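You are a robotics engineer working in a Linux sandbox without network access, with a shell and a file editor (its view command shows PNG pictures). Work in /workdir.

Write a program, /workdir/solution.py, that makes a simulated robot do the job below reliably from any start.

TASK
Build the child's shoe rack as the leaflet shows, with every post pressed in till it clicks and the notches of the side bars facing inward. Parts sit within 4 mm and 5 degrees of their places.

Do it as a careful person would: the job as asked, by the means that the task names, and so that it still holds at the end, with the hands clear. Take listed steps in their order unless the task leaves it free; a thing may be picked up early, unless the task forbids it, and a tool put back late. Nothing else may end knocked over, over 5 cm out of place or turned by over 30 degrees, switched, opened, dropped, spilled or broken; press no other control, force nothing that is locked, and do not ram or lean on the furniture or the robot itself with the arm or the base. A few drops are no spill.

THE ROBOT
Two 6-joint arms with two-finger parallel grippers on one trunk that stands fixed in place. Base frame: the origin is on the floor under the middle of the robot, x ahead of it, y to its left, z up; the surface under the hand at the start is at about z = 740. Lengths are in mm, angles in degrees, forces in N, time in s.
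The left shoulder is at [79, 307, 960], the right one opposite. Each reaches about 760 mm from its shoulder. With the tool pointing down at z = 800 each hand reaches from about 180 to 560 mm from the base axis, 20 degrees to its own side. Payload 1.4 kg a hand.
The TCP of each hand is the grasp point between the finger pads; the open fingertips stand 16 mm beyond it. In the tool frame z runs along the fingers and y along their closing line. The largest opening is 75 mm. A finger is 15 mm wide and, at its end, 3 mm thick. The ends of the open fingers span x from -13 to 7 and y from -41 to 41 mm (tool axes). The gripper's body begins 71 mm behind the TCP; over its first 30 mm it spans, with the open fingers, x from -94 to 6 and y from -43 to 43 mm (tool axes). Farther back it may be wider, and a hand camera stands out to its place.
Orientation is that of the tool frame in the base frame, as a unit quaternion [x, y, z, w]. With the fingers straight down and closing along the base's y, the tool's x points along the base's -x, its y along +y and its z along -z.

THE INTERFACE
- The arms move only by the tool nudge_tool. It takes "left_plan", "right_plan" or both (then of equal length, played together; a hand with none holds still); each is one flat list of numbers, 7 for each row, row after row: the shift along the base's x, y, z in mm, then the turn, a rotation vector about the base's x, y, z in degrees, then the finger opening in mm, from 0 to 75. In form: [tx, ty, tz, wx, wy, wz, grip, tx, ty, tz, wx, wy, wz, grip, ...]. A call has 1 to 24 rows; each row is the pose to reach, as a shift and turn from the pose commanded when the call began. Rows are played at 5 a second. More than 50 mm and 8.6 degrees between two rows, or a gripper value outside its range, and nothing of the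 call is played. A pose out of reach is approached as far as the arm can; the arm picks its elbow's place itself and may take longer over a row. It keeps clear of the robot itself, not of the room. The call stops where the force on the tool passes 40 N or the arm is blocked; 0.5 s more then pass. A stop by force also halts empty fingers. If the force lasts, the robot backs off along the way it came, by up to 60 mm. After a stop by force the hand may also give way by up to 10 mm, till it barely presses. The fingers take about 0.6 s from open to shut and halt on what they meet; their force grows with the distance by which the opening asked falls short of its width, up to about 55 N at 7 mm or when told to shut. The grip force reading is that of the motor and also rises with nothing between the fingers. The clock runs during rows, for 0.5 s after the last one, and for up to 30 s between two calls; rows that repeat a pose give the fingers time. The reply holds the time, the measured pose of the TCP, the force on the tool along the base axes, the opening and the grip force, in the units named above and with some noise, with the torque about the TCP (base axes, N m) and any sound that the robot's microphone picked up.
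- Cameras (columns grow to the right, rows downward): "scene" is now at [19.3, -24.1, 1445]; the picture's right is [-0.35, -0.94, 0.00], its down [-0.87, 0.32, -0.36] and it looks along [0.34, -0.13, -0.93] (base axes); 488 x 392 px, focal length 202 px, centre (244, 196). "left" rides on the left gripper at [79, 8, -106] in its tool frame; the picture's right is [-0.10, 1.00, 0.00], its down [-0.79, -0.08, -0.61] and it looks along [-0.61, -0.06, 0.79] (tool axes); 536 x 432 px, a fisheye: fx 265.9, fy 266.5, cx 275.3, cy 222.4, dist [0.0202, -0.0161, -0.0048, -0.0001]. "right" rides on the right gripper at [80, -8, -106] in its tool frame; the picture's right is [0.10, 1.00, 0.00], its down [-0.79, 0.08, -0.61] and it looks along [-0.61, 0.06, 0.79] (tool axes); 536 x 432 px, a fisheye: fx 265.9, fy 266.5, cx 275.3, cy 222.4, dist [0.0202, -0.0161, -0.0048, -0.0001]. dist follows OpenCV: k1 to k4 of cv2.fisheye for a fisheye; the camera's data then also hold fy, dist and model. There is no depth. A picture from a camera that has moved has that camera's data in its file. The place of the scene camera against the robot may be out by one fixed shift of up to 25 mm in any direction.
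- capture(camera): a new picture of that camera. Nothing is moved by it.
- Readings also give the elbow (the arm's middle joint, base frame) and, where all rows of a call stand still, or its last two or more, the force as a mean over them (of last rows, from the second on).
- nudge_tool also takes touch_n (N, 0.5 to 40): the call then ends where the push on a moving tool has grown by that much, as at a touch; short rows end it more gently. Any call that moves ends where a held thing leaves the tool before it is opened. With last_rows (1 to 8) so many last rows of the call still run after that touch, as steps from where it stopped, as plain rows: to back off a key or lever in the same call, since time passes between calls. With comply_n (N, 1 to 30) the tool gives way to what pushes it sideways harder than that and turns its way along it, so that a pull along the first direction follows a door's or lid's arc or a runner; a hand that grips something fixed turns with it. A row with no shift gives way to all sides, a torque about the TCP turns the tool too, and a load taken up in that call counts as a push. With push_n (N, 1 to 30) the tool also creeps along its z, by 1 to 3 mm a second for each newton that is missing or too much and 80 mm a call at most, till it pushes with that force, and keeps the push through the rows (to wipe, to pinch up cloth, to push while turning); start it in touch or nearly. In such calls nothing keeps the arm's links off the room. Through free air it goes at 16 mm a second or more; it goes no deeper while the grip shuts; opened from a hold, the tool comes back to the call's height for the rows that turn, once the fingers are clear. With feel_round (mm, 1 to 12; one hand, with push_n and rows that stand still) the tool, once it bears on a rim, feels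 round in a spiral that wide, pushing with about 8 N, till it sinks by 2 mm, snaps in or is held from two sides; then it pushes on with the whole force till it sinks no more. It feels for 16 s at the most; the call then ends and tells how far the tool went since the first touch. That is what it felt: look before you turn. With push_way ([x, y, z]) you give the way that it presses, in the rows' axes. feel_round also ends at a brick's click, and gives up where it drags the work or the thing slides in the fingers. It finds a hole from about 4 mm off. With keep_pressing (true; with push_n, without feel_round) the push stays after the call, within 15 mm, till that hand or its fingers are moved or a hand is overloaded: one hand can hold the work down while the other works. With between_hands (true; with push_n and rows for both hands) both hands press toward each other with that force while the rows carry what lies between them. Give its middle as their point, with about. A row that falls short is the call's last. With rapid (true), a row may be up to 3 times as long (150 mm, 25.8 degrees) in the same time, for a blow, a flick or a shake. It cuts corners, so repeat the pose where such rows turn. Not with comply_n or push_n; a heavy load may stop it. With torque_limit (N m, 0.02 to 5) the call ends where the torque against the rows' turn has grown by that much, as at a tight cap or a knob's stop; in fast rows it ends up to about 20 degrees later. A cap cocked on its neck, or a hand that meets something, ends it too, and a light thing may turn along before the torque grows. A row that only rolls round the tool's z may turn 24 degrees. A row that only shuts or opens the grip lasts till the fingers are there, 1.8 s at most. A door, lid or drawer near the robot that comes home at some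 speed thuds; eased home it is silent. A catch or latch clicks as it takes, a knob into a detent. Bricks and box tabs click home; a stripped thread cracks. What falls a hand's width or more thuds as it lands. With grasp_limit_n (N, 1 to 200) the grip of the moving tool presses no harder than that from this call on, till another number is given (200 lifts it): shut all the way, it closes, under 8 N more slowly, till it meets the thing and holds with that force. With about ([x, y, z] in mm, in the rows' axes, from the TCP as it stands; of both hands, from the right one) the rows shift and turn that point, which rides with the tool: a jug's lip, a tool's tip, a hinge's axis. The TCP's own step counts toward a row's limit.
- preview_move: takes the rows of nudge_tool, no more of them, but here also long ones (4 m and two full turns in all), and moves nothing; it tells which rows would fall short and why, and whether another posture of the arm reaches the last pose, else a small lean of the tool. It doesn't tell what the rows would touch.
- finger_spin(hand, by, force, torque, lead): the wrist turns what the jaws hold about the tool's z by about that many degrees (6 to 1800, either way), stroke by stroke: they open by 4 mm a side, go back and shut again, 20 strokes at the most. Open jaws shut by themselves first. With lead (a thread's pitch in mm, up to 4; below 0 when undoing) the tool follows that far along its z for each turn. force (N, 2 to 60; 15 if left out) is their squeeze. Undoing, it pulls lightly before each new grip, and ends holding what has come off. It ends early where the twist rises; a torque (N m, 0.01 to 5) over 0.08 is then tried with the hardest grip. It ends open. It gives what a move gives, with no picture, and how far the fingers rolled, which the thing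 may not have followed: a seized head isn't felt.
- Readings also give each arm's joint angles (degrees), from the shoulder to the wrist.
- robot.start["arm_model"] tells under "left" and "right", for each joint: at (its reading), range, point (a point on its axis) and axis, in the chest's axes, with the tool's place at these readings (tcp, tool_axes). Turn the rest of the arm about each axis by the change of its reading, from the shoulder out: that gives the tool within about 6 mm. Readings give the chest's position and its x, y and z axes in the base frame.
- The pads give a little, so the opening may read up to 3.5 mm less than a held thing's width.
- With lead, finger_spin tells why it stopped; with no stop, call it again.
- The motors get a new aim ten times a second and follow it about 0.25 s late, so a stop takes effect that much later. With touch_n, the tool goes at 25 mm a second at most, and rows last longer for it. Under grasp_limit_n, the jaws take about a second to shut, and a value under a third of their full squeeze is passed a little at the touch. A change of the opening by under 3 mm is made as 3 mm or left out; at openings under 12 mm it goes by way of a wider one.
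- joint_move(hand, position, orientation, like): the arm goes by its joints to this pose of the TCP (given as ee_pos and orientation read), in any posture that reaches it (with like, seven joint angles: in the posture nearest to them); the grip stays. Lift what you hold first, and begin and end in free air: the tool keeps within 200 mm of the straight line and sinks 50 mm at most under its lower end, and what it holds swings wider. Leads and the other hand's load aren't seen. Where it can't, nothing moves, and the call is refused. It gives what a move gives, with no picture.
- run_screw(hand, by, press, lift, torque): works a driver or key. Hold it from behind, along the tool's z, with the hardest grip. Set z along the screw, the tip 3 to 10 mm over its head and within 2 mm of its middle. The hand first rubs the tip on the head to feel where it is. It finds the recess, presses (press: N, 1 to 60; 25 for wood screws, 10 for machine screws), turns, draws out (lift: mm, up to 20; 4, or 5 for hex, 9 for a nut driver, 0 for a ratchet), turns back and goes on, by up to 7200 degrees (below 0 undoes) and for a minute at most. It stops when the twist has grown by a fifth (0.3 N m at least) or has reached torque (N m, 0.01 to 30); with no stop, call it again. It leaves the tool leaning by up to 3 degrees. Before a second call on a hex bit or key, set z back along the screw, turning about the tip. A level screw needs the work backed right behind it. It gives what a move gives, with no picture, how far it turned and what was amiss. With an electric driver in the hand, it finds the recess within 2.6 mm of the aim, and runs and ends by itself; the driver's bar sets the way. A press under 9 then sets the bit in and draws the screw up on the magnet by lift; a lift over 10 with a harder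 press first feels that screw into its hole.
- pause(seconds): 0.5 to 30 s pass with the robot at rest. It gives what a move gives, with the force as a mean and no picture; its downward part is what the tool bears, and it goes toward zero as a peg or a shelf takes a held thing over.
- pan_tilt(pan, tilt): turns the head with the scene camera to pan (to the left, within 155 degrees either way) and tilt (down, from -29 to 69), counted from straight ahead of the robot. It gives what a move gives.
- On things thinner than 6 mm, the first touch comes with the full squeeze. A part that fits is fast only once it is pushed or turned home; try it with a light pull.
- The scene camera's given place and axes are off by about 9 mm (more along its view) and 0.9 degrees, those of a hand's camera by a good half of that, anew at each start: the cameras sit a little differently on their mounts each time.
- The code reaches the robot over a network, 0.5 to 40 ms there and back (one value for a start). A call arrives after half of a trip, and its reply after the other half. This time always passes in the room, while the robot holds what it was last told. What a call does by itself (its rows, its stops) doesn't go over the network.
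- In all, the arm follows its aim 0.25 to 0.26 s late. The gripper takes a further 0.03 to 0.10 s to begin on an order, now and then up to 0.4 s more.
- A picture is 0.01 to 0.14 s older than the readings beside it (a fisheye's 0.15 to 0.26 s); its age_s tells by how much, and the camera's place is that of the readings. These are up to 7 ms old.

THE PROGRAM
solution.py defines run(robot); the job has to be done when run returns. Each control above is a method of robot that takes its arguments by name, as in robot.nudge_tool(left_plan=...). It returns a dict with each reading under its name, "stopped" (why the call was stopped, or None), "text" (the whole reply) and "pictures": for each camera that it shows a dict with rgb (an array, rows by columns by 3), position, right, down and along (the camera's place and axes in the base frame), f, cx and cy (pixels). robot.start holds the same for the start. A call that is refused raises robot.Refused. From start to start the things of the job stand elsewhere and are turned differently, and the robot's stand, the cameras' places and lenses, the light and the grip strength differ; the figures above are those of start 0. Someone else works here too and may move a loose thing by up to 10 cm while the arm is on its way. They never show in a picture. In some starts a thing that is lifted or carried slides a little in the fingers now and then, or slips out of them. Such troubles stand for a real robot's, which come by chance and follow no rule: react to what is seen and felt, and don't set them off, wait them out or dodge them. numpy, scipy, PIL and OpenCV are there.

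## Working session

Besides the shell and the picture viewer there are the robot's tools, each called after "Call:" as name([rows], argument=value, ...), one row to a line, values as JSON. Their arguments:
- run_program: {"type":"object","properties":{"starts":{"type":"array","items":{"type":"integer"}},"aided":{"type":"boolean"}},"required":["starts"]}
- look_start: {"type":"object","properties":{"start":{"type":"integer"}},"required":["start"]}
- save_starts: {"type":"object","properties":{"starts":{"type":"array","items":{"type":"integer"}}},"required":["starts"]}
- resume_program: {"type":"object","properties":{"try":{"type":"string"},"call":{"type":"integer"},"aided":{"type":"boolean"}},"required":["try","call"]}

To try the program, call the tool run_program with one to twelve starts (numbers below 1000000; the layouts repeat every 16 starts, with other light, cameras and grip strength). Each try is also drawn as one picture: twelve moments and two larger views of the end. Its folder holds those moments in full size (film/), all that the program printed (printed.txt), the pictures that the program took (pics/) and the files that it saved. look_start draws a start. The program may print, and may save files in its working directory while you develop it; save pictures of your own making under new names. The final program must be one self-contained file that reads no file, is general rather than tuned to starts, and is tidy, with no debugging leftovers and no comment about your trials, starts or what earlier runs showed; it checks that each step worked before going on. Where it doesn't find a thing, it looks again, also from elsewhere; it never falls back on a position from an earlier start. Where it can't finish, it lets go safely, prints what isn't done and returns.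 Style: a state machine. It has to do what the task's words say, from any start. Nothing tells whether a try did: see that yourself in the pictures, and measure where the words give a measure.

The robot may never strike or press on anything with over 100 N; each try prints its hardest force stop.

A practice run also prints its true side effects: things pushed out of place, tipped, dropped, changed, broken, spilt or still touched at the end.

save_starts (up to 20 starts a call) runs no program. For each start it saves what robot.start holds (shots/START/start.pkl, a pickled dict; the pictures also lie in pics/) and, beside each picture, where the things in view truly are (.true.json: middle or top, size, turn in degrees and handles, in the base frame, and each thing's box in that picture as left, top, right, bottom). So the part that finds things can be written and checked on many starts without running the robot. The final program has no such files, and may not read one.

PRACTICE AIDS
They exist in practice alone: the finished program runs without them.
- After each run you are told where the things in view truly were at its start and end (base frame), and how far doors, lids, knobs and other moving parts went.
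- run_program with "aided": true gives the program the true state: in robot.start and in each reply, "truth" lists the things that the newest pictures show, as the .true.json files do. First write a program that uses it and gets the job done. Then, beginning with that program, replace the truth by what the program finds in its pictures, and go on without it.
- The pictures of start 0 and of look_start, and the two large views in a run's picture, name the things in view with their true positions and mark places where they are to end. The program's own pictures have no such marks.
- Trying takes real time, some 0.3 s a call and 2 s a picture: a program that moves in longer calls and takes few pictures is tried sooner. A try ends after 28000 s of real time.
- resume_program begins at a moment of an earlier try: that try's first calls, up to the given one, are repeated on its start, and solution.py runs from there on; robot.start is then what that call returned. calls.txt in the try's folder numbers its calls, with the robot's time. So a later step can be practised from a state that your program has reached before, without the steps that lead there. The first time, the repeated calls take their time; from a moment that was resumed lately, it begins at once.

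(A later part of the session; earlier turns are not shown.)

```bash
cd /workdir && cat src/h_job.py
```

```text
# ---------------------------------------------------------------- the job

FORCES = {POST: (16, 20, 24, 28), MIDDLE_BAR: (10,), TOP_BAR: (10,), RAIL: (4,)}
RAIL_ENTRY = turn("y", -90) @ at(6.5 - RAIL.length / 2, 0, 3) @ turn("y", -3) @ at(RAIL.length / 2) @ turn("y", 90)
PECKS = np.vstack([0 * UP, 3 * RING[[0, 12, 4, 16, 8, 20]]])


class Seat:
    """Where a part belongs on the shelf, and how deep it goes in. It is done once a click or a look has borne that out."""

    def __init__(self, name, kind, T, depth):
        self.name, self.kind, self.pose, self.depth = name, kind, T, depth
        self.part, self.done = None, False
        self.tries = self.presses = self.relays = self.troubles = 0

    def empty(self):
        self.part, self.done, self.presses = None, False, 0


def leaflet():
    """The steps of the leaflet, each a list of seats. The shelf's x points to the robot's left, its y toward the robot."""
    steps = []
    for storey, (level, bar) in enumerate((("lower", MIDDLE_BAR), ("upper", TOP_BAR))):
        up = at(0, 0, storey * STOREY)
        sides, rows = (("left", 1), ("right", -1)), (("far", -1), ("middle", 0), ("near", 1))
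        steps.append([Seat(f"{level} {row} {side} post", POST, up @ at(x * SOCKET_X, y * SOCKET_Y, POST_MIDDLE), 18)
                      for row, y in rows if y for side, x in sides])
        steps.append([Seat(f"{side} {bar.name}", bar, up @ at(x * SOCKET_X, 0, BAR_FOOT) @ turn("z", 90 + 90 * x), 18)
                      for side, x in sides])
        steps.append([Seat(f"{level} {row} rail", RAIL, up @ at(0, y * NOTCH_PITCH, RAIL_MIDDLE) @ turn("y", 90), 15)
                      for row, y in rows])
    return steps


def feet(kind, T):
    """The lower end of an upright part, or both ends of a level one."""
    ends = apply(T, kind.ends)
    return ends[ends[:, 2] < ends[:, 2].min() + 50]


class Job:
    """The state machine. Each state is a method that returns the name of the next, or raises Trouble."""

    PATIENCE = 10
    PARKS = {"left": tool([300, 470, 1020], 35, 10), "right": tool([300, -470, 1020], -35, 10)}

    def __init__(self, robot):
        self.robot, self.belief, self.arms = robot, Belief(robot.start), {}
        self.room, self.sight = Room(self.belief), Sight(self.belief)
        self.planner = Planner(self.belief, self.room, self.sight, robot.start)
        for hand in HANDS:
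            self.arms[hand] = Arm(robot, hand, self.belief, self.arms)
            self.sight.find_fingers(hand, [View(hand, robot.start["pictures"][hand])])
        self.steps = leaflet()
        self.seat, self.move, self.later_seat, self.stowed = self.steps[0][0], None, None, []
        self.zones, self.reviews = {}, []

    def run(self, state="survey"):
        while state:
            try:
                state = getattr(self, state)()
            except Exception as trouble:
                print(f"{self.seat.name}, {state}: {trouble}")
                if state == "finish":
                    return
                if state in ("pick", "hand_over", "set_down", "fit", "lay"):
                    self.planner.shun(self.move, 6 if isinstance(trouble, NoWay) else 1)
                if state in ("fit", "lay", "secure", "press") and not isinstance(trouble, NoWay):
                    self.belief.shelf.misses = max(self.belief.shelf.misses, 1)
                self.seat.troubles += 1
                state = "finish" if self.seat.troubles > self.PATIENCE else "recover"

    # Getting about.

    def claim(self, hand, T, force=0):
        """The room that an arm needs at T; to press, it has to aim far below."""
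        kin = self.belief.kin[hand]
        q = kin.inverse(T)
        bend = self.arms[hand].bend(q, T[:3, 3], -force * UP)
        return self.room.body(hand, q + np.outer([0, 0.35, 0.7, 1.05], bend), 40, self.belief.held(hand)).reshape(-1, 4)

    def reach(self, hand, T, opening=None, way=None, claim=None):
        """Takes a hand to T, exactly if the way in is given. The other hand makes room, also for what is claimed."""
        belief, arm, other = self.belief, self.arms[hand], OTHER[hand]
        q = arm.kin.inverse(T)
        if arm.kin.margin(q) < 1:
            raise NoWay("a pose is out of reach")
        width = max(arm.width, opening or 0)
        may_park = not belief.held(other) and norm(between(belief.tool(other), self.PARKS[other])[:3]) > 60
        needed = np.vstack([self.claim(hand, T)] + ([] if claim is None else [claim]))
        crowded = may_park and ball_gaps(needed, self.room.body(other, belief.angles(other), WIDE)) < 40
        vias = None if crowded else self.room.route(hand, q, width)
        if vias is None and may_park and T is not self.PARKS[hand]:
            self.reach(other, self.PARKS[other])
        if vias is None:
            vias = self.room.route(hand, q, width)
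        if vias is None:
            raise NoWay(f"the {hand} arm finds no free way")
        if opening:
            arm.opening = opening
        if way is None:
            arm.travel([*vias, q])
        else:
            arm.settle(T, way, vias)
        self.check_load(hand)

    def write_off(self, part):
        """The part is not where it was believed to be: it will have to be looked for."""
        for seat in itertools.chain(*self.steps):
            if seat.part is part:
                seat.empty()
        self.belief.lose(part)

    def check_load(self, hand):
        part = self.belief.held(hand)
        if part and self.arms[hand].width < part.kind.width - 7:
            self.write_off(part)
            raise Trouble(f"the {part.kind.name} has slipped out of the fingers")

    def let_go(self, move, way):
        arm = self.arms[move.hand]
        arm.grip(move.opening)
        arm.withdraw(-way, HOVER)

    # Looking.

    def look(self, hand):
        """Takes a picture, corrects the belief by it, and looks in it for whatever is missing or has been moved."""
        belief = self.belief
        self.arms[hand].wait()
        view = self.sight.view(hand, self.robot.capture(camera=hand)["pictures"][hand])
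        self.sight.follow_known(view)
        self.sight.discover(view, (self.room.window - 480, self.room.window + 10))
        for thing in belief.known():
            patience = 1 if thing.kind is RAIL and not thing.seen else 3
            if thing.misses >= patience and thing.kind.width and not (thing.built or thing.hand):
                self.write_off(thing)
        if self.room.low is not None:
            self.room.take_stock()
        return view

    def look_at(self, hand, points, distance, **wishes):
        T = self.planner.lookout(hand, points, distance, **wishes)
        if T is None:
            return None
        try:
            self.reach(hand, T, WIDE)
        except NoWay:
            return None
        return self.look(hand)

    def look_over(self, hand, zone):
        """Looks at a patch of the table, each time from another side."""
        points = np.array([[min(zone[0] + x, self.room.window), zone[1] + y, TABLE + 20]
                           for x in (-110, 0, 110) for y in (-110, 0, 110)])
        view = self.look_at(hand, points, 330, unlike=self.zones[zone])
        self.zones[zone].append(self.belief.camera(hand)[:3, 3])
        return view

    def misfit(self, part, place):
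        """From each foot of a part to where it belongs."""
        gaps = feet(part.kind, place)[None] - feet(part.kind, self.belief.where(part))[:, None]
        return gaps[np.arange(len(gaps)), norm(gaps).argmin(1)]

    def unsure(self, part, axes=slice(0, 2)):
        """How well the feet of a part are known against the shelf, in mm: sideways unless other axes are named."""
        T = self.belief.where(part)
        doubt = self.belief.doubt(part, self.belief.thing_moves(self.belief.shelf))
        return max(np.sqrt(np.diag(carried(doubt, T, at(*foot)))[axes].sum()) for foot in feet(part.kind, T))

    def watch(self, hand, part, **wishes):
        """The hand looks at the feet of a post or bar, and at what bears them.

        It does so from the side, along the jaws if the part is held; but from above at a bar that may sit askew.
        """
        T = self.belief.where(part)
        across = self.belief.tool(part.hand)[:3, 1] if part.hand else T[:3, 0]
        if part.kind in BARS and self.unsure(part) > 2.5:
            across = 2 * UP
        rises, distance = ((-25, 0, 15), 210) if part.kind is POST else ((-100, -25, 0, 15), 240)
        points = np.vstack([feet(part.kind, T) + rise * UP for rise in rises])
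        return self.look_at(hand, points, distance, across=across, part=part, **wishes)

    def find_ends(self, hand, rail):
        """A rail that lies about is looked at from close above, till it is known where it ends."""
        eyes = []
        for way in (1, -1, 1, -1):
            if rail.pose is not None and self.unsure(rail) > 3:
                points = apply(rail.pose, np.outer(RAIL.length / 2 + np.array([-60, -30, 0, 20]), way * UP))
                self.look_at(hand, points, 190, across=2 * UP, unlike=eyes, part=rail)
                eyes.append(self.belief.camera(hand)[:3, 3])
        if rail.pose is not None and self.unsure(rail) > 6 + 2 * self.seat.troubles:
            self.write_off(rail)
        if rail.pose is None:
            raise Trouble("the ends of the rail are not to be seen")

    def poll_rails(self, seats):
        """For both halves of the rail in each seat, the sum of what views from several sides say for and against it."""
        belief, eyes, votes = self.belief, [], np.zeros((len(seats), 2))
        for rise, hand in itertools.product((0.9, 0.65, 2.5, 1.2), HANDS):
            halves = [[apply(belief.shelf.pose @ seat.pose, np.outer([50, 140], way)) for way in (UP, -UP)] for seat in seats]
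            points = np.array(halves)[(votes > -0.5) & (votes < 0.1)].reshape(-1, 3)
            if not len(points):
                break
            view = self.look_at(hand, points, 250, across=3 * unit(belief.shelf.pose[:3, 1] + rise * UP), unlike=eyes)
            eyes.append(belief.camera(hand)[:3, 3])
            if view and not belief.shelf.misses:
                votes += [self.sight.vote_on_rail(view, seat.part, belief.shelf.pose @ seat.pose) for seat in seats]
        return votes

    # Taking hold.

    def take_hold(self, move):
        """Comes up to a part, looks whether it still is where it was, and grips it."""
        belief, arm, part = self.belief, self.arms[move.hand], move.part
        way = way_in(move.action, move.tool)
        T = moved_with(part.kind, move.place, belief.where(part), move.tool)
        claim = self.claim(move.hand, T, FORCES[part.kind][-1] * (move.action == "press"))
        self.reach(move.hand, shifted(T, -HOVER * way), move.opening, way, claim)
        if not part.base:
            self.belief.unsettle(part)
        seen = part.seen
        self.look(move.hand)
        if part.pose is not None and part.seen == seen and (part.misses or not part.built):
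            self.reach(move.hand, shifted(T, -(HOVER + 35) * way), way=way)
            self.look(move.hand)
        if part.pose is None or part.misses:
            if part.pose is not None and not part.hand and not self.belief.shelf.misses:
                self.write_off(part)
            raise Trouble(f"the {part.kind.name} is not where it was")
        before, T = T, moved_with(part.kind, move.place, belief.where(part), move.tool)
        if norm(between(before, T) * [1, 1, 1, 60, 60, 60]) > 22:
            raise Trouble(f"the {part.kind.name} has been moved")
        for _ in range(3):
            arm.settle(T, way)
            if norm(between(belief.tool(move.hand), T)[:3]) < 2.5:
                break
        arm.grip(0)
        if arm.width < part.kind.width - 3.6:
            self.let_go(move, way)
            if not part.hand:
                self.write_off(part)
            raise Trouble(f"the fingers missed the {part.kind.name}")

    def lay_in_jaws(self, part):
        """The jaws have squared the part up, unless their opening shows that it sits askew."""
        across = np.abs(part.pose[1, :3])
        width = part.kind.width if part.kind.round or across[0] > across[2] else 25.3
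        if self.arms[part.hand].width < width - 0.3:
            self.belief.clamp(part)
        else:
            self.belief.loosen(part, self.belief.tool(part.hand), spread(2.5, 4))
            self.look(part.hand)

    # Putting in.

    def goal(self, place, shift):
        """The pose of the hand that brings its part to a shifted place, both given in the shelf's axes."""
        move, place = self.move, self.belief.shelf.pose @ shifted(place, shift)
        return moved_with(move.part.kind, move.tool @ move.part.pose, place, move.tool)

    def come_over(self, place):
        """Brings the held part over its seat and looks at the rack from that hand. Returns the room that the arm needs."""
        move, seat = self.move, self.seat
        claim = self.claim(move.hand, self.goal(seat.pose, 0), FORCES[seat.kind][-1])
        self.reach(move.hand, self.goal(place, (seat.depth + 28) * UP), way=-UP, claim=claim)
        if seat.tries:
            self.lay_in_jaws(move.part)
        self.belief.unsettle(move.part)
        self.belief.unsettle(self.belief.shelf, 0.4)
        self.look(move.hand)
        return claim

    def check_goal(self):
        move, T = self.move, self.goal(self.seat.pose, 0)
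        if self.belief.shelf.misses:
            raise Trouble("the shelf is not where it was")
        cost = self.planner.rate(move.hand, T[None], move.opening, "fit", move.part)[0]
        if norm(between(move.tool, T)[:3]) > 25 or np.isinf(cost):
            raise Trouble(f"the {move.part.kind.name} or the shelf has moved")

    def hover(self, place, height, good, lined_up=False):
        """Settles at a height over a place till the held part is in line with it, to about so many mm."""
        hand, part = self.move.hand, self.move.part
        for again in range(4):
            off = norm(self.misfit(part, self.belief.shelf.pose @ place)[:, :2]).max()
            if (again or lined_up) and off < good + 0.15 * again:
                break
            self.arms[hand].settle(self.goal(place, height * UP), -UP)
            self.check_load(hand)

    def height(self):
        """How far the held part is above its seat, on the whole."""
        return -self.misfit(self.move.part, self.belief.shelf.pose @ self.seat.pose)[:, 2].mean()

    def lower(self, place, height):
        """Lowers the held part from a height into its seat; whether it went in. A post first feels for its socket."""
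        arm, seat = self.arms[self.move.hand], self.seat
        if seat.kind is POST:
            arm.glide(self.goal(place, (seat.depth - 10) * UP), -UP, height - seat.depth + 10, 4.5)
            height = seat.depth - 10
            if self.height() > height + 5:
                return False
        arm.glide(self.goal(place, -0.5 * UP), -UP, height, 4.5)
< truncated lines 305-412 >
...ne) for zone in tour) if view]
            if not views or not self.sight.find_fingers(hand, views):
                raise Trouble(f"the {hand} camera doesn't make out its fingers")
        for zone in zones[6:] + zones[:3]:
            if len(belief.known()) < len(KIT):
                self.look_over("left" if zone[1] >= y else "right", zone)
        if any(store.pose is None for store in belief.of(*STORES)):
            raise Trouble("the post block or the rail holder is not to be seen")
        room.window, room.leaflet_end = self.sight.back_of_table(overview) + [-8, 8]
        room.take_stock()
        return "choose"

    def choose(self):
        """Picks the next seat in the leaflet's order, and the part and hand for it."""
        if self.room.low is None:
            return "survey"
        if self.belief.shelf.misses:
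            return "review"
        if any(self.belief.held(hand) for hand in HANDS):
            return "carry"
        seats = next((left for left in ([s for s in step if not s.done] for step in self.steps) if left), None)
        if not seats:
            return "finish"
        self.seat = min(seats, key=lambda seat: (seat.part is None) != (seat.kind is RAIL))
        self.planner.whim = 0.7 * min(self.seat.troubles, 3) + 0.1 * self.seat.troubles
        if any(t.pose is None and t.searches < 2 for t in self.belief.things):
            return "search"
        if self.seat.part:
            return {POST: "press", RAIL: "check_rails"}.get(self.seat.kind, "check_bar")
        self.later_seat, self.move = self.rescue() or (None, None)
        if self.move:
            return "pick"
        parts = self.loose(self.seat.kind)
        parts = [part for part in parts if part.base is self.belief.shelf] or parts
        if not parts:
            return "search"
        surcharges = self.planner.standing_aside(parts, self.loose(MIDDLE_BAR)) if self.seat.kind is POST else None
        self.seat, self.move = self.planner.pick(parts, seats if self.seat.kind in BARS else [self.seat], surcharges)[0]
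        if np.isinf(self.move.cost):
            if any(t.pose is None for t in self.belief.of(self.seat.kind)):
                return "search"
            raise Trouble(f"no hand can bring a {self.seat.kind.name} there")
        return "pick"

    def review(self):
        """Looks at the shelf from above, where it may have been pushed."""
        shelf = self.belief.shelf
        free = [hand for hand in HANDS if not self.belief.held(hand)]
        hand = free[len(self.reviews) % len(free)]
        self.belief.unsettle(shelf, 2)
        points = apply(shelf.pose, [(1.2 * x, 1.5 * y, 20) for x, y in SOCKETS + [(0, 0)]])
        self.look_at(hand, points, 350, unlike=self.reviews[-4:])
        self.reviews.append(self.belief.camera(hand)[:3, 3])
        if shelf.misses:
            raise Trouble("the shelf is not where it was")
        return "choose"

    def search(self):
        """Looks over the table for a missing part, first where it was last seen."""
        part = min((t for t in self.belief.things if t.pose is None), key=lambda t: t.searches)
        part.searches += 1
        self.seat.troubles += part.searches % 4 == 0
        if self.seat.troubles > self.PATIENCE:
            raise Trouble(f"no {self.seat.kind.name} is to be found")
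        self.zones.setdefault(tuple(part.last_seen), [])
        zone = min(self.zones, key=lambda z: norm(z - part.last_seen) + 130 * len(self.zones[z]))
        self.look_over("left" if zone[1] + 30 * (-1) ** part.searches > 0 else "right", zone)
        return "choose"

    def pick(self):
        move = self.move
        if move.part.kind is RAIL and not move.part.base:
            self.find_ends(move.hand, move.part)
        self.take_hold(move)
        store = move.part.base
        self.belief.hand_to(move.part, move.hand)
        if store:
            self.belief.unsettle(store, 0.6)
        self.arms[move.hand].withdraw(UP, HOVER)
        self.check_load(move.hand)
        self.lay_in_jaws(move.part)
        return "carry"

    def carry(self):
        part = next(self.belief.held(hand) for hand in HANDS if self.belief.held(hand))
        if part.kind is self.seat.kind:
            self.move = self.planner.carry(part, self.seat)
        else:
            self.move = self.planner.stow(part, self.later_seat, self.future_of(part.kind)[1])
        if np.isinf(self.move.cost):
            self.lay_aside(part)
            raise Trouble(f"the {part.kind.name} is held so that it can't be fitted")
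        self.seat.relays += self.move.action != "fit"
        if self.seat.relays > 6:
            self.seat.relays -= 3
            raise Trouble(f"the {part.kind.name} is passed on again and again")
        return "lay" if self.move.action == "fit" and part.kind is RAIL else self.move.action

    def hand_over(self):
        move, part = self.move, self.move.part
        self.reach(move.hand, move.tool)
        self.belief.unsettle(part)
        self.look(move.hand)
        self.take_hold(move.partner)
        self.belief.hand_to(part, move.partner.hand)
        self.let_go(move, way_in("meet", move.tool))
        self.check_load(move.partner.hand)
        self.lay_in_jaws(part)
        return "carry"

    def set_down(self):
        """Stands a bar on the table, to take it anew with another grasp or hand."""
        belief, move, part = self.belief, self.move, self.move.part
        self.reach(move.hand, shifted(move.tool, HOVER * UP), way=-UP, claim=self.claim(move.hand, move.tool))
        self.belief.unsettle(part)
        self.look(move.hand)
        T = shifted(move.place @ inv(part.pose), -UP)
        if self.room.clearance(move.hand, belief.kin[move.hand].inverse(T), move.opening) < -4:
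            raise Trouble("the bar has slid in the fingers")
        self.arms[move.hand].settle(T, -UP)
        belief.put(part, move.place, spread([2, 2, 0.2], [0.2, 0.2, 2]), belief.shelf)
        part.base = None
        self.let_go(move, way_in("pick", move.tool))
        return "choose"

    def fit(self):
        """Lines the held post or bar up over its seat by both cameras, and lowers it in; if need be, a little aside."""
        move, seat, part = self.move, self.seat, self.move.part
        claim, watcher, eyes = self.come_over(seat.pose), OTHER[move.hand], []
        for _ in range(3):
            seen = part.seen
            self.watch(watcher, part, unlike=eyes, avoid=claim)
            eyes.append(self.belief.camera(watcher)[:3, 3])
            if part.seen > seen and self.unsure(part) < 1.6 and self.unsure(part, [2]) < 3:
                break
        if self.unsure(part) > 2.8 + 0.5 * seat.troubles:
            raise Trouble(f"the {part.kind.name} and its seat are not seen well enough")
        self.check_goal()
        height = seat.depth + np.clip(4 + 2 * self.unsure(part, [2]), 7, 15)
        self.hover(seat.pose, height, 1.0)
        self.belief.unsettle(part, 0.3)
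        self.look(move.hand)
        self.look(watcher)
        self.arms[move.hand].take_clicks()
        seat.tries += 1
        for peck in PECKS if part.kind is POST else [0.6 * PECKS[max(seat.tries - 2, 0) % len(PECKS)]]:
            self.hover(shifted(seat.pose, peck), height, 1.0, not peck.any())
            if self.lower(shifted(seat.pose, peck), height):
                return "secure"
            if part.kind in BARS:
                self.level_out()
            self.arms[move.hand].withdraw(UP, height - self.height() + 8)
            self.belief.unsettle(part, 0.5)
            self.look(watcher)
        raise Trouble(f"the {part.kind.name} doesn't go in")

    def lay(self):
        """A rail goes in with one end first and slides to the back of that notch; then it is levelled and centred."""
        seat, arm = self.seat, self.arms[self.move.hand]
        place = shifted(seat.pose, 1.3 * PECKS[max(seat.tries - 1, 0) % len(PECKS)])
        entry, height = place @ RAIL_ENTRY, seat.depth + 11
        self.come_over(entry)
        self.check_goal()
        self.hover(entry, height, 2.0)
        seat.tries += 1
        arm.glide(self.goal(entry, -0.5 * UP), -UP, height, 4.5)
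        arm.shove(self.goal(entry, [-12, 0, 0]))
        arm.shove(self.goal(place, [-4, 0, -2]))
        if self.height() > 11:
            raise Trouble("the rail doesn't go in")
        touch = (inv(self.belief.shelf.pose) @ self.belief.where(self.move.part) - place)[0, 3]
        arm.shove(self.goal(place, [touch + 1.5, 0, 2]))
        return "secure"

    def secure(self):
        """The part is in its seat: it is pressed home, and the hand lets go."""
        belief, move, seat, part = self.belief, self.move, self.seat, self.move.part
        if part.kind is not RAIL:
            self.push_home(move.hand)
        if part.kind is POST and not seat.done and (seat.tries < 3 or not self.is_seen_in()):
            seat.empty()
            belief.unsettle(part, 2)
            raise Trouble("the post hasn't clicked")
        belief.put(part, belief.shelf.pose @ seat.pose, SEATED, belief.shelf)
        seat.part, part.built, part.side = part, True, 9
        self.planner.shunned.clear()
        self.let_go(move, way_in("pick", move.tool))
        belief.unsettle(belief.shelf, 1 if part.kind is RAIL else 0.5)
        return "choose"

    def press(self):
        """Takes hold of a post that has not clicked, or of a bar that stands too high, and presses it again."""
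        seat = self.seat
        if seat.presses >= (5 if seat.kind is POST else 3):
            print(f"{seat.name}: pressed again and again, but it is not sure that it is home")
            seat.done = True
            return "choose"
        move = self.move = self.planner.easiest(seat.part, "press")
        if np.isinf(move.cost):
            raise Trouble("no hand can press it")
        self.take_hold(move)
        self.push_home(move.hand)
        if not seat.done:
            self.planner.shun(move, 4)
        self.let_go(move, -UP)
        return "choose"

    def check_bar(self):
        """Measures whether a bar has sunk all the way onto both its posts."""
        belief, seat, bar = self.belief, self.seat, self.seat.part
        belief.put(bar, belief.shelf.pose @ seat.pose, spread([1, 1, 4], [2, 1, 0.5]), belief.shelf)
        watcher, eyes = OTHER[self.move.hand], []
        self.look(watcher)
        for hand in (watcher, OTHER[watcher], watcher):
            heights = -self.misfit(bar, belief.shelf.pose @ seat.pose)[:, 2]
            if bar.misses or self.unsure(bar, [2]) > 1.5 or heights.max() > 3 or heights.min() < -6:
                self.watch(hand, bar, unlike=eyes)
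                eyes.append(belief.camera(hand)[:3, 3])
        if bar.misses > 2 and not belief.shelf.misses:
            self.write_off(bar)
            raise Trouble(f"the {bar.kind.name} is not on its posts")
        if heights.min() < -6:
            belief.loosen(bar, bar.pose @ at(*bar.kind.ends[heights.argmax()]), spread(1, [2, 3, 7]))
            bar.built = False
            seat.empty()
            for hand in HANDS:
                self.watch(hand, bar)
            raise Trouble(f"the {bar.kind.name} hangs on one post")
        if heights.max() > 3:
            return "press"
        belief.put(bar, belief.shelf.pose @ seat.pose, SEATED, belief.shelf)
        seat.done = True
        return "choose"

    def check_rails(self):
        """Looks whether the rails lie in their notches. One that rides on a bar, or is gone, is to be laid anew."""
        belief = self.belief
        seats = [seat for step in self.steps if self.seat in step for seat in step if not seat.done]
        astray = []
        for seat, (left, right) in zip(seats, self.poll_rails(seats) < -0.35):
            seat.done = not (left or right) or seat.tries > 3
            if not seat.done:
                lean, rail = int(left) - int(right), seat.part
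                place = shifted(seat.pose, [4 * lean, 0, 12 - 5 * abs(lean)]) @ turn("y", -2.5 * lean)
                belief.put(rail, belief.shelf.pose @ place, spread([2.5, 5, 2], [1.8, 1, 0.1]), belief.shelf)
                rail.built = False
                seat.empty()
                astray.append(seat)
            elif left or right:
                print(f"{seat.name}: laid several times, but it is not sure that it lies in its notches")
        if astray:
            self.seat = astray[0]
            for hand in HANDS:
                self.look(hand)
            raise Trouble("the rail doesn't lie in its notches")
        return "choose"

    def recover(self):
        """Frees the hands from wherever they are, so that the job can be planned anew."""
        for hand, arm in self.arms.items():
            self.check_load(hand)
            part = self.belief.held(hand)
            if not part and not 0 < arm.opening < arm.width + 6:
                arm.grip(arm.opening or max(36, arm.width + 20))
            gap = self.room.clearance(hand, self.belief.angles(hand), arm.width, part)
            if gap < 10:
                near_other = gap < self.room.clearance(hand, self.belief.angles(hand), arm.width, part, alone=True)
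                with contextlib.suppress(Trouble):
                    arm.withdraw(-self.belief.tool(hand)[:3, 2] if near_other else UP, 45)
        return "choose"

    def lay_aside(self, part):
        """Lowers a held part onto a free place on the table, and lets go."""
        hand, room = part.hand, self.room
        kin = self.belief.kin[hand]
        for x, y, azimuth, tilt in self.planner.random.uniform([*room.low, -90, 0], [*room.high, 90, 45], (400, 4)):
            T = tool([x, y, TABLE], azimuth, tilt)
            balls = np.vstack([moved_balls(T @ part.pose, part.kind.balls), moved_balls(T, hand_balls(40)[0])])
            T = shifted(T, (TABLE + 2 - np.min(balls[:, 2] - balls[:, 3])) * UP)
            q = kin.inverse(np.array([shifted(T, rise * UP) for rise in (0, 15, HOVER)]))
            if kin.margin(q).min() > 8 and room.clearance(hand, q[1:], 40, part, alone=True).min() > 14:
                self.reach(hand, shifted(T, HOVER * UP), way=-UP, claim=self.claim(hand, T))
                self.arms[hand].settle(T, -UP)
                self.write_off(part)
                self.let_go(Move(0, "set_down", hand, part, None, T, 40), -UP)
                return

    def finish(self):
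        """Puts down what is still held, takes the hands away and says what is not done."""
        for hand in HANDS:
            try:
                self.recover()
                if self.belief.held(hand):
                    self.lay_aside(self.belief.held(hand))
                self.reach(hand, self.PARKS[hand])
            except Trouble as trouble:
                print(f"the {hand} hand is not parked: {trouble}")
        missing = [seat.name for step in self.steps for seat in step if not seat.done]
        print("Not done: " + ", ".join(missing) if missing else "The rack is built.")


def run(robot):
    Job(robot).run()
```

```bash
cd /workdir && sed -n 303,414p src/h_job.py
```

```text
                return False
        arm.glide(self.goal(place, -0.5 * UP), -UP, height, 4.5)
        if seat.kind is POST:
            return arm.clicks or self.height() < 7
        return self.is_seen_in() or self.push_on(8) or seat.tries > 2 and self.push_on(13)

    def push_on(self, force):
        """Pushes a bar that has caught on its way down the posts; whether that brings it home."""
        belief, arm = self.belief, self.arms[self.move.hand]
        gaps = self.misfit(self.move.part, belief.shelf.pose @ self.seat.pose)
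        if belief.shelf.misses or norm(gaps[:, :2]).max() > 6 or np.ptp(gaps[:, 2]) > 8:
            return False
        arm.press(arm.q, belief.tool(arm.hand)[:3, 3], force)
        arm.relax(arm.q)
        return self.is_seen_in()

    def level_out(self):
        """A bar that has tipped on one post would wedge if it were pulled straight up; so its low end is lifted first."""
        heights = -self.misfit(self.move.part, self.belief.shelf.pose @ self.seat.pose)[:, 2]
        if 4 < np.ptp(heights) < 25 and not self.belief.shelf.misses:
            self.arms[self.move.hand].shove(self.goal(self.seat.pose, (heights.max() + 3) * UP))

    def is_seen_in(self):
        """Whether the held part has sunk into its seat; it may have tipped or missed, which only a picture tells."""
        belief, part = self.belief, self.move.part
        belief.jolt(part.hand)
        belief.unsettle(part, 0.6)
        belief.unsettle(belief.shelf, 0.4)
        self.look(OTHER[part.hand])
        belief.jolt(part.hand)
        gaps = self.misfit(part, belief.shelf.pose @ self.seat.pose) * ([3, 3, 1] if part.kind is POST else [0.65, 0.65, 1])
        return norm(gaps).max() < 7.5 and not belief.shelf.misses

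    def push_home(self, hand):
        """Presses a post ever harder till it clicks; a bar only needs a light push."""
        arm, seat = self.arms[hand], self.seat
        q, seat.presses = arm.q, seat.presses + 1
        try:
            for force in FORCES[seat.kind]:
                if not arm.clicks:
                    arm.press(q, self.belief.tool(hand)[:3, 3], force)
        except Trouble as trouble:
            print(f"{seat.name}: {trouble}")
        seat.done = arm.take_clicks() > 0 and seat.kind is POST
        self.belief.unsettle(self.belief.shelf, 0.7)
        try:
            arm.relax(q)
        except Trouble:
            with contextlib.suppress(Trouble):
                self.reach(OTHER[hand], self.PARKS[OTHER[hand]])
            with contextlib.suppress(Trouble):
                arm.relax(q)

    # Thinking ahead.

    def future_of(self, kind):
        """The seats for a kind of bar; and which seats will be filled, and which loose kinds used up, by its turn."""
        step = next(i for i, step in enumerate(self.steps) if step[0].kind is kind)
        filled = [seat for seat in itertools.chain(*self.steps[:step]) if not seat.part]
        return self.steps[step], (filled, (POST, MIDDLE_BAR) if kind is TOP_BAR else ())

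    def loose(self, *kinds):
        return [t for t in self.belief.of(*kinds) if t.pose is not None and not t.built]

    def rescue(self):
        """A seat and a move that takes up its bar ahead of its turn, or None.

        A bar is moved if the growing rack would put it out of reach, or if, once its posts are in,
        it would have to be set down and taken anew.
        """
        for kind in BARS:
            bars, (seats, future) = self.loose(kind), self.future_of(kind)
            due = future[0] == self.steps[self.steps.index(seats) - 1]
            with self.room.foreseen(*future):
                later = [self.planner.easiest(bar, "pick").cost for bar in bars if future[0]]
            urgent = [bar for bar, cost in zip(bars, later) if self.stowed.count(bar) < 3
                      and (due or cost > self.planner.easiest(bar, "pick").cost + 5)]
            with self.room.foreseen(*future):
                plans = self.planner.pick(bars, seats) if urgent else ()
            for seat, plan in plans:
                if plan.part in urgent and plan.cost > self.planner.CHEAP:
                    move = self.planner.stow(plan.part, seat, future)
                    if move.cost < plan.cost + (1.5 if due else -3):
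                        self.stowed.append(plan.part)
                        return seat, move
        return None

    # The states.

    def survey(self):
        """Finds the shelf from the head, then the other things and the arms' errors from the hands."""
        belief, room = self.belief, self.room
        for hand in HANDS:
            self.reach(hand, self.PARKS[hand], WIDE)
        for head in (None, (0, 58), (-15, 66), (15, 50)):
            if head:
                self.robot.pan_tilt(pan=head[0], tilt=head[1])
            overview = self.sight.view("scene", self.robot.capture(camera="scene")["pictures"]["scene"])
            self.sight.discover(overview, (150, 700))
            if belief.shelf.pose is not None:
                break
        else:
            raise Trouble("the shelf is not to be seen")
        room.window, room.leaflet_end = self.sight.back_of_table(overview) + [-15, 15]
        x, y = belief.shelf.pose[:2, 3]
        zones = [(x, y + 130), (x - 90, y + 330), (x + 100, y + 330), (x, y - 130), (x - 60, y - 330), (x + 60, y - 330),
                 (x, y + 500), (x - 130, y), (x + 130, y)]
        self.zones = {zone: [] for zone in zones}
        for hand, tour in (("left", zones[:3]), ("right", zones[3:6])):
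            views = [view for view in (self.look_over(hand, zone) for zone in tour) if view]
            if not views or not self.sight.find_fingers(hand, views):
                raise Trouble(f"the {hand} camera doesn't make out its fingers")
```

```bash
cd /workdir && cat runs/031_start102/printed.txt | tail -40; wc runs/031_start102/trace.txt; grep -n "upper middle rail" runs/031_start102/trace.txt | head -20; python dev/t124.py 031
```

```text
right top bar, pick: the top bar has been moved
right top bar, set_down: the left arm finds no free way
right top bar, set_down: the left arm finds no free way
right top bar, set_down: the left arm finds no free way
upper middle rail, lay: the rail doesn't go in
upper middle rail, lay: the rail doesn't go in
upper middle rail, lay: the rail doesn't go in
upper middle rail, lay: the rail doesn't go in
upper middle rail, lay: the rail doesn't go in
upper middle rail, lay: the rail doesn't go in
upper middle rail, lay: the rail doesn't go in
upper middle rail, lay: the rail doesn't go in
upper middle rail, lay: the rail doesn't go in
upper middle rail, secure: a move fell short
upper middle rail: laid several times, but it is not sure that it lies in its notches
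The rack is built.
calls 760 real 2332 {'preview_move': 147, 'preview_move n': 117, 'nudge_tool': 1548, 'nudge_tool n': 390, 'capture': 274, 'capture n': 133, 'pause': 183, 'pause n': 120}
  922 12309 73593 runs/031_start102/trace.txt
655:#569 pick: upper middle rail ('right', 10.0, array([ 422.4, -169.1,  764.1]), array([ 0. ,  0.3, -1. ]))
662:#577 carry: upper middle rail 
663:#577 lay: upper middle rail ('right', 6.5, array([490.2,   1.2, 998.4]), array([ 0.7, -0. , -0.7]))
675:#586 recover: upper middle rail 
677:#588 choose: upper middle rail 
678:#588 review: upper middle rail 
682:#592 choose: upper middle rail 
683:#592 carry: upper middle rail 
684:#592 lay: upper middle rail ('right', 7.4, array([489.2,   0.7, 998.2]), array([ 0.7, -0. , -0.7]))
696:#601 recover: upper middle rail 
698:#602 choose: upper middle rail 
699:#602 review: upper middle rail 
703:#606 choose: upper middle rail 
704:#606 carry: upper middle rail 
705:#606 lay: upper middle rail ('right', 8.4, array([489.4,  -0.2, 998.1]), array([ 0.7, -0. , -0.7]))
716:#613 recover: upper middle rail 
718:#615 choose: upper middle rail 
719:#615 review: upper middle rail 
723:#619 choose: upper middle rail 
724:#619 carry: upper middle rail 
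tart101 bars [ 0.1 -0.1  0.4 -1.3] rails [-1.9 -1.9 -1.9 -1.9 -1.9 -0.2] y [ 0.6 -0.3 -1.3  0.6 -0.3  0.2]
tart102 bars [ 0.1 -0.1  1.1 -1.1] rails [-1. -1. -1. -2. nan -2.] y [ 0.1 -0.4 -0.9  0.1  nan -1.9]
tart104 bars [-0.2 -0.4 -0.1 -1.4] rails [-1.2 -1.7 -1.4 -2.2 -1.8 -2.4] y [ 0.6 -0.8 -0.1  0.5  0.2 -0.2]
tart108 bars [-0.3 -0.   0.7 -1. ] rails [-1.4 -1.1 -0.8 -1.4 -2.1 -2.8] y [1.2 0.9 0.6 1.2 1.  0.8]
tart113 bars [ 0.1 -0.1  1.1 -1.1] rails [-1.3 -1.  -1.7 -0.3 -1.9 -2.7] y [ 0.3 -0.2 -0.7  0.2  0.8 -0.7]
tart114 bars [-0.2  0.1  0.8 -0.9] rails [-1.2 -0.6 -1.  -1.2 -1.6 -3. ] y [ 0.2 -0.2 -0.6  0.2 -0.2 -0.5]
tart115 bars [ 0.8 -0.1  1.8 -1.3] rails [-1.4 -1.7 -0.9 -1.6 -1.7 -3. ] y [-0.3 -0.2 -0.9  0.7 -0.2 -0.3]
tart116 bars [ 0.5 -0.6  0.7 -1.6] rails [-1.2 -1.  -1.7 -2.4 -2.2 -2.8] y [ 0.1  0.1 -1.1  1.   0.9 -0.3]
tart117 bars [ 0.1 -0.   0.4 -1.3] rails [-1.9 -0.9 -1.2  0.1 -2.1 -1.2] y [ 0.6 -0.1 -0.1  1.1  0.6 -0.1]
tart118 bars [ 0.1 -0.   1.1 -1. ] rails [ 0.  0.  0. -2. -2. -2.] y [ 1.2 -0.3 -0.8  0.1 -0.4  0.1]
tart120 bars [ 0.   0.3  1.  -0.7] rails [-1.6 -1.3 -1.2 -0.5 -1.3 -2.2] y [ 0.7 -0.6 -1.  -0.2 -0.6 -1.1]
tart134 bars [-0.  -0.1  1.  -1.1] rails [-1.1 -1.1 -1.1 -2.  -2.  -2.1] y [ 0.3 -0.2 -0.7 -0.8 -1.3 -0.7]
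{'name': 'rack post', 'centre': [570.0, 211.0, 929.0], 'size': [16.0, 16.0, 118.0], 'yaw': -106.0, 'tilt': 0, 'foot_top_z': [870.0, 988.0]}
```

```bash
cd /workdir && sed -n 610,720p runs/031_start102/trace.txt | cut -c1-230; ls runs/031_start102 runs/031_start102/film; cat dev/t119.py dev/t126.py dev/t124.py
```

```text
      #536 t=850 right 8 rows [ 483.5  -94.4 1024.2] F [4.7 4.2 1. ] w 17.5 
       hovered [  0.   -0.6 -25.6   0.1  -0.3 -26.2]
    look #537 right 0.3s known 21 to14:76/33 sh0:98/44 ra2:90/73 mi12:83/30 to13:92/40 po7:91/41 po10:113/64 po3:94/28 ra20:98/27 ra18:99/30 ra17:101/32 | shelf [ 0.6 -7.5 -0.6]; top bar [-0.9 -7.1 -0.5]
       misfit [ -0.6  -0.2 -25.6  -0.6  -0.1 -26.2] unsure 1.22
    look #539 left 0.3s known 21 to14:97/115 mi11:91/120 sh0:98/59 to13:100/46 ra2:98/41 po7:81/84 po8:88/84 po4:56/28 po6:46/40 ra20:109/40 ra18:90/35 ra17:106/70 | shelf [ 0.6 -7.4 -0.6]; top bar [-1.2 -7.1 -0.5]
       misfit [ -0.2  -0.2 -25.8  -0.2  -0.  -26.1] unsure 0.92
       hovered [ -0.2  -0.2 -25.8  -0.2  -0.  -26.1]
      #540 t=854 right 7 rows [484.3 -94.7 997.5] F [0.1 0.7 2.9] w 17.5 
    look #541 left 0.3s known 21 to14:92/114 mi11:93/122 sh0:97/60 to13:95/39 ra2:98/41 po7:86/62 po8:90/62 po4:62/28 po6:48/39 ra20:107/39 ra18:85/35 ra17:105/70 | shelf [ 0.6 -7.  -0.6]; top bar [-1.5 -7.5 -0.2]
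       misfit [-0.8  0.8 -0.5 -0.8  0.4 -2. ] unsure 1.75
#542 secure: right top bar 
     press 10
      #543 t=857 right 6 rows [481.5 -92.3 993.3] F [ 1.7  0.9 13.8] w 17.5 
      #544 t=858 right 4 rows [484.3 -94.2 997.5] F [-0.7 -1.2  1. ] w 17.5 
      #545 t=859 right 2 rows [484.3 -94.3 997.7] F [0.8 2.6 0.2] w 45.5 
      #546 t=861 right 6 rows [ 485.2  -96.  1052.2] F [-4.4 -3.8 -3.2] w 45.5 
#546 choose: right top bar 
#546 check_bar: right top bar 
    look #547 left 0.3s known 21 to14:94/142 mi11:92/121 sh0:96/56 to13:98/46 ra2:98/41 po7:85/62 po8:86/61 po4:52/28 po6:46/36 ra20:106/34 ra18:87/35 ra17:106/70 | shelf [ 0.5 -6.7 -0.6]; top bar [-2.4 -6.6  0.4]
       seat misfit [-0.2  0.  -0.2 -0.2  0.  -1.5] unsure z 1.23
#548 choose: right top bar 
#548 pick: upper far rail ('right', 11.2, array([ 462.7, -289.3,  762.6]), array([ 0.3,  0.2, -0.9]))
      #550 t=867 right 20 rows [ 470.2 -297.   816.8] F [ 0.2 -0.7  1. ] w 29.5 
    look #551 right 0.3s known 21 sh0:86/134 mi11:98/85 ra2:84/77 po1:70/30 po4:111/64 po6:97/26 ra17:80/78 ra20:55/78 po3:99/16 ra18:106/52 | shelf [ 0.8 -6.9 -0.6]; rail [-6.7 -7.4  0.3]
      #553 t=871 right 8 rows [ 470.  -280.5  762.8] F [ 0.2 -0.4  1.7] w 29.5 
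      #554 t=872 right 2 rows [ 470.4 -280.   762.7] F [ 0.4 -1.5  4.7] w 10.8 
      #555 t=874 right 7 rows [ 474.5 -280.3  823.6] F [-0.2 -0.3 -2.6] w 10.8 
#555 carry: upper far rail 
#555 lay: upper far rail ('right', 7.2, array([532.6,  43.2, 998.4]), array([ 0.7,  0.3, -0.7]))
      #557 t=878 left 15 rows [ 293.8  480.9 1020.1] F [3.8 2.6 2. ] w 74.5 
      #559 t=884 right 24 rows [ 523.2   68.4 1083.9] F [-5.8 -6.1 -4.6] w 10.8 
      #560 t=886 right 5 rows [ 524.6   68.4 1067.3] F [6.2 7.3 2.6] w 10.8 
    look #561 right 0.2s known 21 sh0:97/142 mi12:99/128 po1:45/75 to13:100/23 po5:95/49 po3:76/36 po9:77/44 po10:85/60 | shelf [ 0.5 -7.6 -0.6]; rail [  2.2 -10.3   0.3]
       misfit [ -0.9 -13.6 -45.6   1.7 -13.2 -62.5] unsure 7.88
      #563 t=889 right 8 rows [ 527.    60.2 1050.3] F [6.5 6.  1.9] w 10.8 
       hovered [ -0.7   1.5 -25.3  -1.4   1.5 -26. ]
      #564 t=891 right 7 rows [ 527.    61.3 1024.2] F [7.1 5.9 2.2] w 10.8 
      #565 t=893 right 5 rows [ 527.6   49.7 1025. ] F [5.6 6.7 1.4] w 10.8 
      #566 t=894 right 5 rows [ 526.1   51.5 1012.2] F [-5.9 -6.5 -2. ] w 10.8 
       height 1.4
      #567 t=896 right 5 rows [ 526.    51.8 1014.1] F [-4.7 -6.1 -3.4] w 10.8 
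#567 secure: upper far rail 
      #568 t=897 right 2 rows [ 526.1   51.6 1014.8] F [-5.3 -6.4 -2. ] w 29.9 
      #569 t=899 right 6 rows [ 487.5   49.9 1055.3] F [4.6 5.5 2. ] w 29.9 
#569 choose: upper far rail 
#569 pick: upper middle rail ('right', 10.0, array([ 422.4, -169.1,  764.1]), array([ 0. ,  0.3, -1. ]))
      #571 t=905 right 24 rows [ 450.1 -183.4  845.3] F [0.4 1.  1.5] w 29.9 
      #572 t=907 right 7 rows [ 426.1 -176.1  816.3] F [0.9 0.8 1.8] w 29.9 
    look #573 right 0.2s known 21 sh0:80/199 ra2:94/80 mi11:86/21 po1:49/45 po6:91/59 po5:102/20 ra18:86/53 ra20:88/72 | shelf [ 0.8 -6.6 -0.6]; rail [-3.6 -7.1  0.1]
      #575 t=911 right 8 rows [ 425.7 -160.   760.8] F [0.9 0.  1.5] w 29.9 
      #576 t=912 right 2 rows [ 425.4 -159.1  760.3] F [-0.5 -1.3  4. ] w 10.8 
      #577 t=914 right 7 rows [ 427.5 -159.2  820. ] F [ 0.7 -1.2 -2.9] w 10.6 
#577 carry: upper middle rail 
#577 lay: upper middle rail ('right', 6.5, array([490.2,   1.2, 998.4]), array([ 0.7, -0. , -0.7]))
      #579 t=920 right 24 rows [ 485.1   26.3 1082.4] F [-2.1 -2.6 -1.9] w 10.6 
      #580 t=922 right 5 rows [ 483.1   24.4 1062.3] F [5.6 6.8 3.5] w 10.6 
    look #581 right 0.2s known 21 sh0:95/211 mi11:95/20 mi12:100/56 to14:92/39 po1:65/23 po8:81/21 po3:71/24 po5:97/57 | shelf [ 0.5 -8.6 -0.6]; rail [-8.2 -8.2 10.8]
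       misfit [ -1.3 -12.6 -44.9   2.1 -12.4 -59.9] unsure 9.43
      #583 t=925 right 8 rows [ 483.1   19.3 1047.3] F [4.6 7.7 3.3] w 10.6 
       hovered [  0.8  -0.7 -26.5   0.   -0.7 -25.9]
      #584 t=927 right 7 rows [ 486.3   23.3 1033.2] F [4.5 5.8 3.1] w 10.6 
      #585 t=929 right 5 rows [ 485.9    8.5 1032.7] F [4.9 6.6 2. ] w 10.6 
      #586 t=930 right 5 rows [ 489.3   11.9 1027.1] F [-3.2 -4.8  0.4] w 10.6 
       height 21.4
  TROUBLE the rail doesn't go in
#586 recover: upper middle rail 
      #588 t=932 right 5 rows [ 489.     9.7 1073.5] F [-4.7 -6.6 -4.7] w 10.6 
#588 choose: upper middle rail 
#588 review: upper middle rail 
      #590 t=937 left 20 rows [302.9 102.3 945.5] F [0.2 0.3 2.4] w 74.5 
    look #591 left 0.3s known 21 sh0:80/186 mi12:86/84 mi11:91/81 ra2:64/161 to13:81/26 po1:66/89 po5:103/62 po6:93/62 po9:110/66 po3:115/48 po4:58/47 po7:103/61 po10:104/33 ra18:101/75 | shelf [-0.5 -6.9 -0.7]; rail [-8.6 -7.6  9
       misfit [ -3.6   3.8 -55.6 -13.    5.3 -79.3] unsure 10.01
#592 choose: upper middle rail 
#592 carry: upper middle rail 
#592 lay: upper middle rail ('right', 7.4, array([489.2,   0.7, 998.2]), array([ 0.7, -0. , -0.7]))
      #594 t=943 left 19 rows [ 292.9  472.7 1019.4] F [-3.1 -2.2 -3.6] w 74.5 
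      #595 t=945 right 9 rows [ 484.8   18.8 1063.7] F [5.2 6.7 2.9] w 10.6 
    look #596 right 0.2s known 21 sh0:99/213 mi11:86/22 to14:95/44 mi12:98/51 po1:85/20 po8:77/21 po5:96/57 po3:74/24 | shelf [-0.2 -7.9 -0.7]; rail [-7.5 -7.9 10.2]
       misfit [ -1.6  -6.4 -46.5  -2.4  -6.  -61.3] unsure 13.22
      #598 t=949 right 8 rows [ 483.3   18.9 1045.9] F [5.3 6.9 2.6] w 10.6 
       hovered [  0.2   0.3 -25.   -0.3   0.4 -24.9]
      #599 t=951 right 7 rows [ 485.6   22.1 1032.2] F [4.4 6.  3. ] w 10.6 
      #600 t=952 right 5 rows [ 485.7   11.9 1029.9] F [1.9 3.1 1.6] w 10.6 
      #601 t=954 right 5 rows [ 487.    16.9 1026. ] F [-3.9 -6.5 -1. ] w 10.6 
       height 19.7
  TROUBLE the rail doesn't go in
#601 recover: upper middle rail 
      #602 t=956 right 5 rows [ 485.9   17.8 1073.3] F [-3.8 -8.1 -4. ] w 10.6 
#602 choose: upper middle rail 
#602 review: upper middle rail 
      #604 t=959 left 15 rows [340.1 289.5 975.3] F [2.7 1.1 1.9] w 74.5 
    look #605 left 0.3s known 21 sh0:95/184 mi12:93/100 to13:88/68 ra2:73/101 mi11:92/62 to14:98/44 po1:73/88 po9:90/64 po5:73/60 po3:68/60 po6:69/64 po8:86/66 po4:60/26 ra18:104/68 po10:105/15 | shelf [-0.2 -7.9 -0.7]; rail [-7.1
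       misfit [ -3.3  -5.3 -55.6  -3.5  -4.4 -78.7] unsure 14.07
#606 choose: upper middle rail 
#606 carry: upper middle rail 
#606 lay: upper middle rail ('right', 8.4, array([489.4,  -0.2, 998.1]), array([ 0.7, -0. , -0.7]))
      #607 t=963 right 9 rows [ 482.5   22.7 1062.9] F [4.8 5.5 2.5] w 10.6 
    look #608 right 0.2s known 21 sh0:96/215 mi11:95/20 mi12:98/53 to14:93/43 po1:67/21 po8:93/19 po3:75/24 po5:97/57 | shelf [ 0.3 -8.6 -0.7]; rail [-6.3 -7.6  8.1]
       misfit [  0.2 -10.3 -45.7   0.2 -10.  -60. ] unsure 16.28
      #610 t=967 right 8 rows [ 483.    24.4 1048.7] F [4.6 6.3 3.2] w 10.6 
       hovered [ -0.3  -1.6 -26.9   0.8  -1.6 -28.3]
      #611 t=969 right 7 rows [ 485.    27.3 1029.1] F [4.  4.8 2.3] w 10.6 
      #612 t=970 right 5 rows [ 486.4   16.3 1027. ] F [4.4 6.9 1.8] w 10.6 
      #613 t=972 right 5 rows [ 486.9   21.6 1026.2] F [-5.9 -6.5 -0.3] w 10.6 
       height 20.4
  TROUBLE the rail doesn't go in
#613 recover: upper middle rail 
      #615 t=974 right 5 rows [ 486.7   21.7 1073.3] F [-5.3 -6.6 -4.4] w 10.6 
#615 choose: upper middle rail 
#615 review: upper middle rail 
      #617 t=976 left 10 rows [ 367.8  282.1 1004.2] F [-3.8  0.3 -2.1] w 74.5 
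runs/031_start102:
calls.txt
film
film.png
over
pics
printed.txt
snaps
solution.py
trace.txt

runs/031_start102/film:
00_0s.png
01_28s.png
02_78s.png
03_118s.png
04_193s.png
05_273s.png
06_423s.png
07_585s.png
08_721s.png
09_847s.png
10_1046s.png
11_1201s.png
from common import *
from t62 import replay
ims=[]
for a in sys.argv[1:]:
    run,ns=a.split(':')
    for n in map(int,ns.split(',')):
        job,v,F=replay(run,n); im=overlay(job.sight,v,fits=F,s=1.5); cv2.putText(im,f'{run}:{n}{v.name[0]}',(5,15),0,.5,(0,255,255),1); ims.append(im)
mont(ims,'/workdir/v/a.png',2,1)
import sys,glob,cv2,os
sys.path[:0]=['/workdir/dev']
from mont import mont
f=sys.argv[1]; P=sorted(glob.glob(f+'/pics/*.png'),key=lambda x:int(os.path.basename(x).split('_')[0])); a,b=int(sys.argv[2]),int(sys.argv[3]); ims=[]
for p in P[a:b or None]:
    im=cv2.imread(p); im=cv2.resize(im,(402,324),interpolation=cv2.INTER_AREA); cv2.putText(im,os.path.basename(p)[:-4],(5,15),0,.5,(0,255,255),1); ims.append(im)
mont(ims,'/workdir/v/a.png',5,1)
from common import *
import glob
seats=[s for st in leaflet() for s in st]
for f in sorted(glob.glob('/workdir/runs/%s_*'%sys.argv[1])):
    ts=sorted(glob.glob(f+'/snaps/truth*.pkl'),key=number); S=true_shelves(f); out={}
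    for a in ts:
        T=S[number(a)]
        if T is None: continue
        for x in pickle.load(open(a,'rb')):
            k=NAMES.get(x['name'])
            if k in (None,SHELF): continue
            p=apply(inv(T),x['centre'])
            for s in seats:
                d=p-middle(k,s.pose)
                if s.kind is k and norm(d)<8: out[s.name]=d
    g=lambda n,i=0: out.get(n,[np.nan]*3)[i]
    print(f[-7:],'bars',np.array([g('left middle bar'),g('right middle bar'),g('left top bar'),g('right top bar')]).round(1),'rails',np.array([g(f'{l} {r} rail') for l in('lower','upper') for r in('far','middle','near')]).round(1),'y',np.array([g(f'{l} {r} rail',1) for l in('lower','upper') for r in('far','middle','near')]).round(1))
print(x)
```

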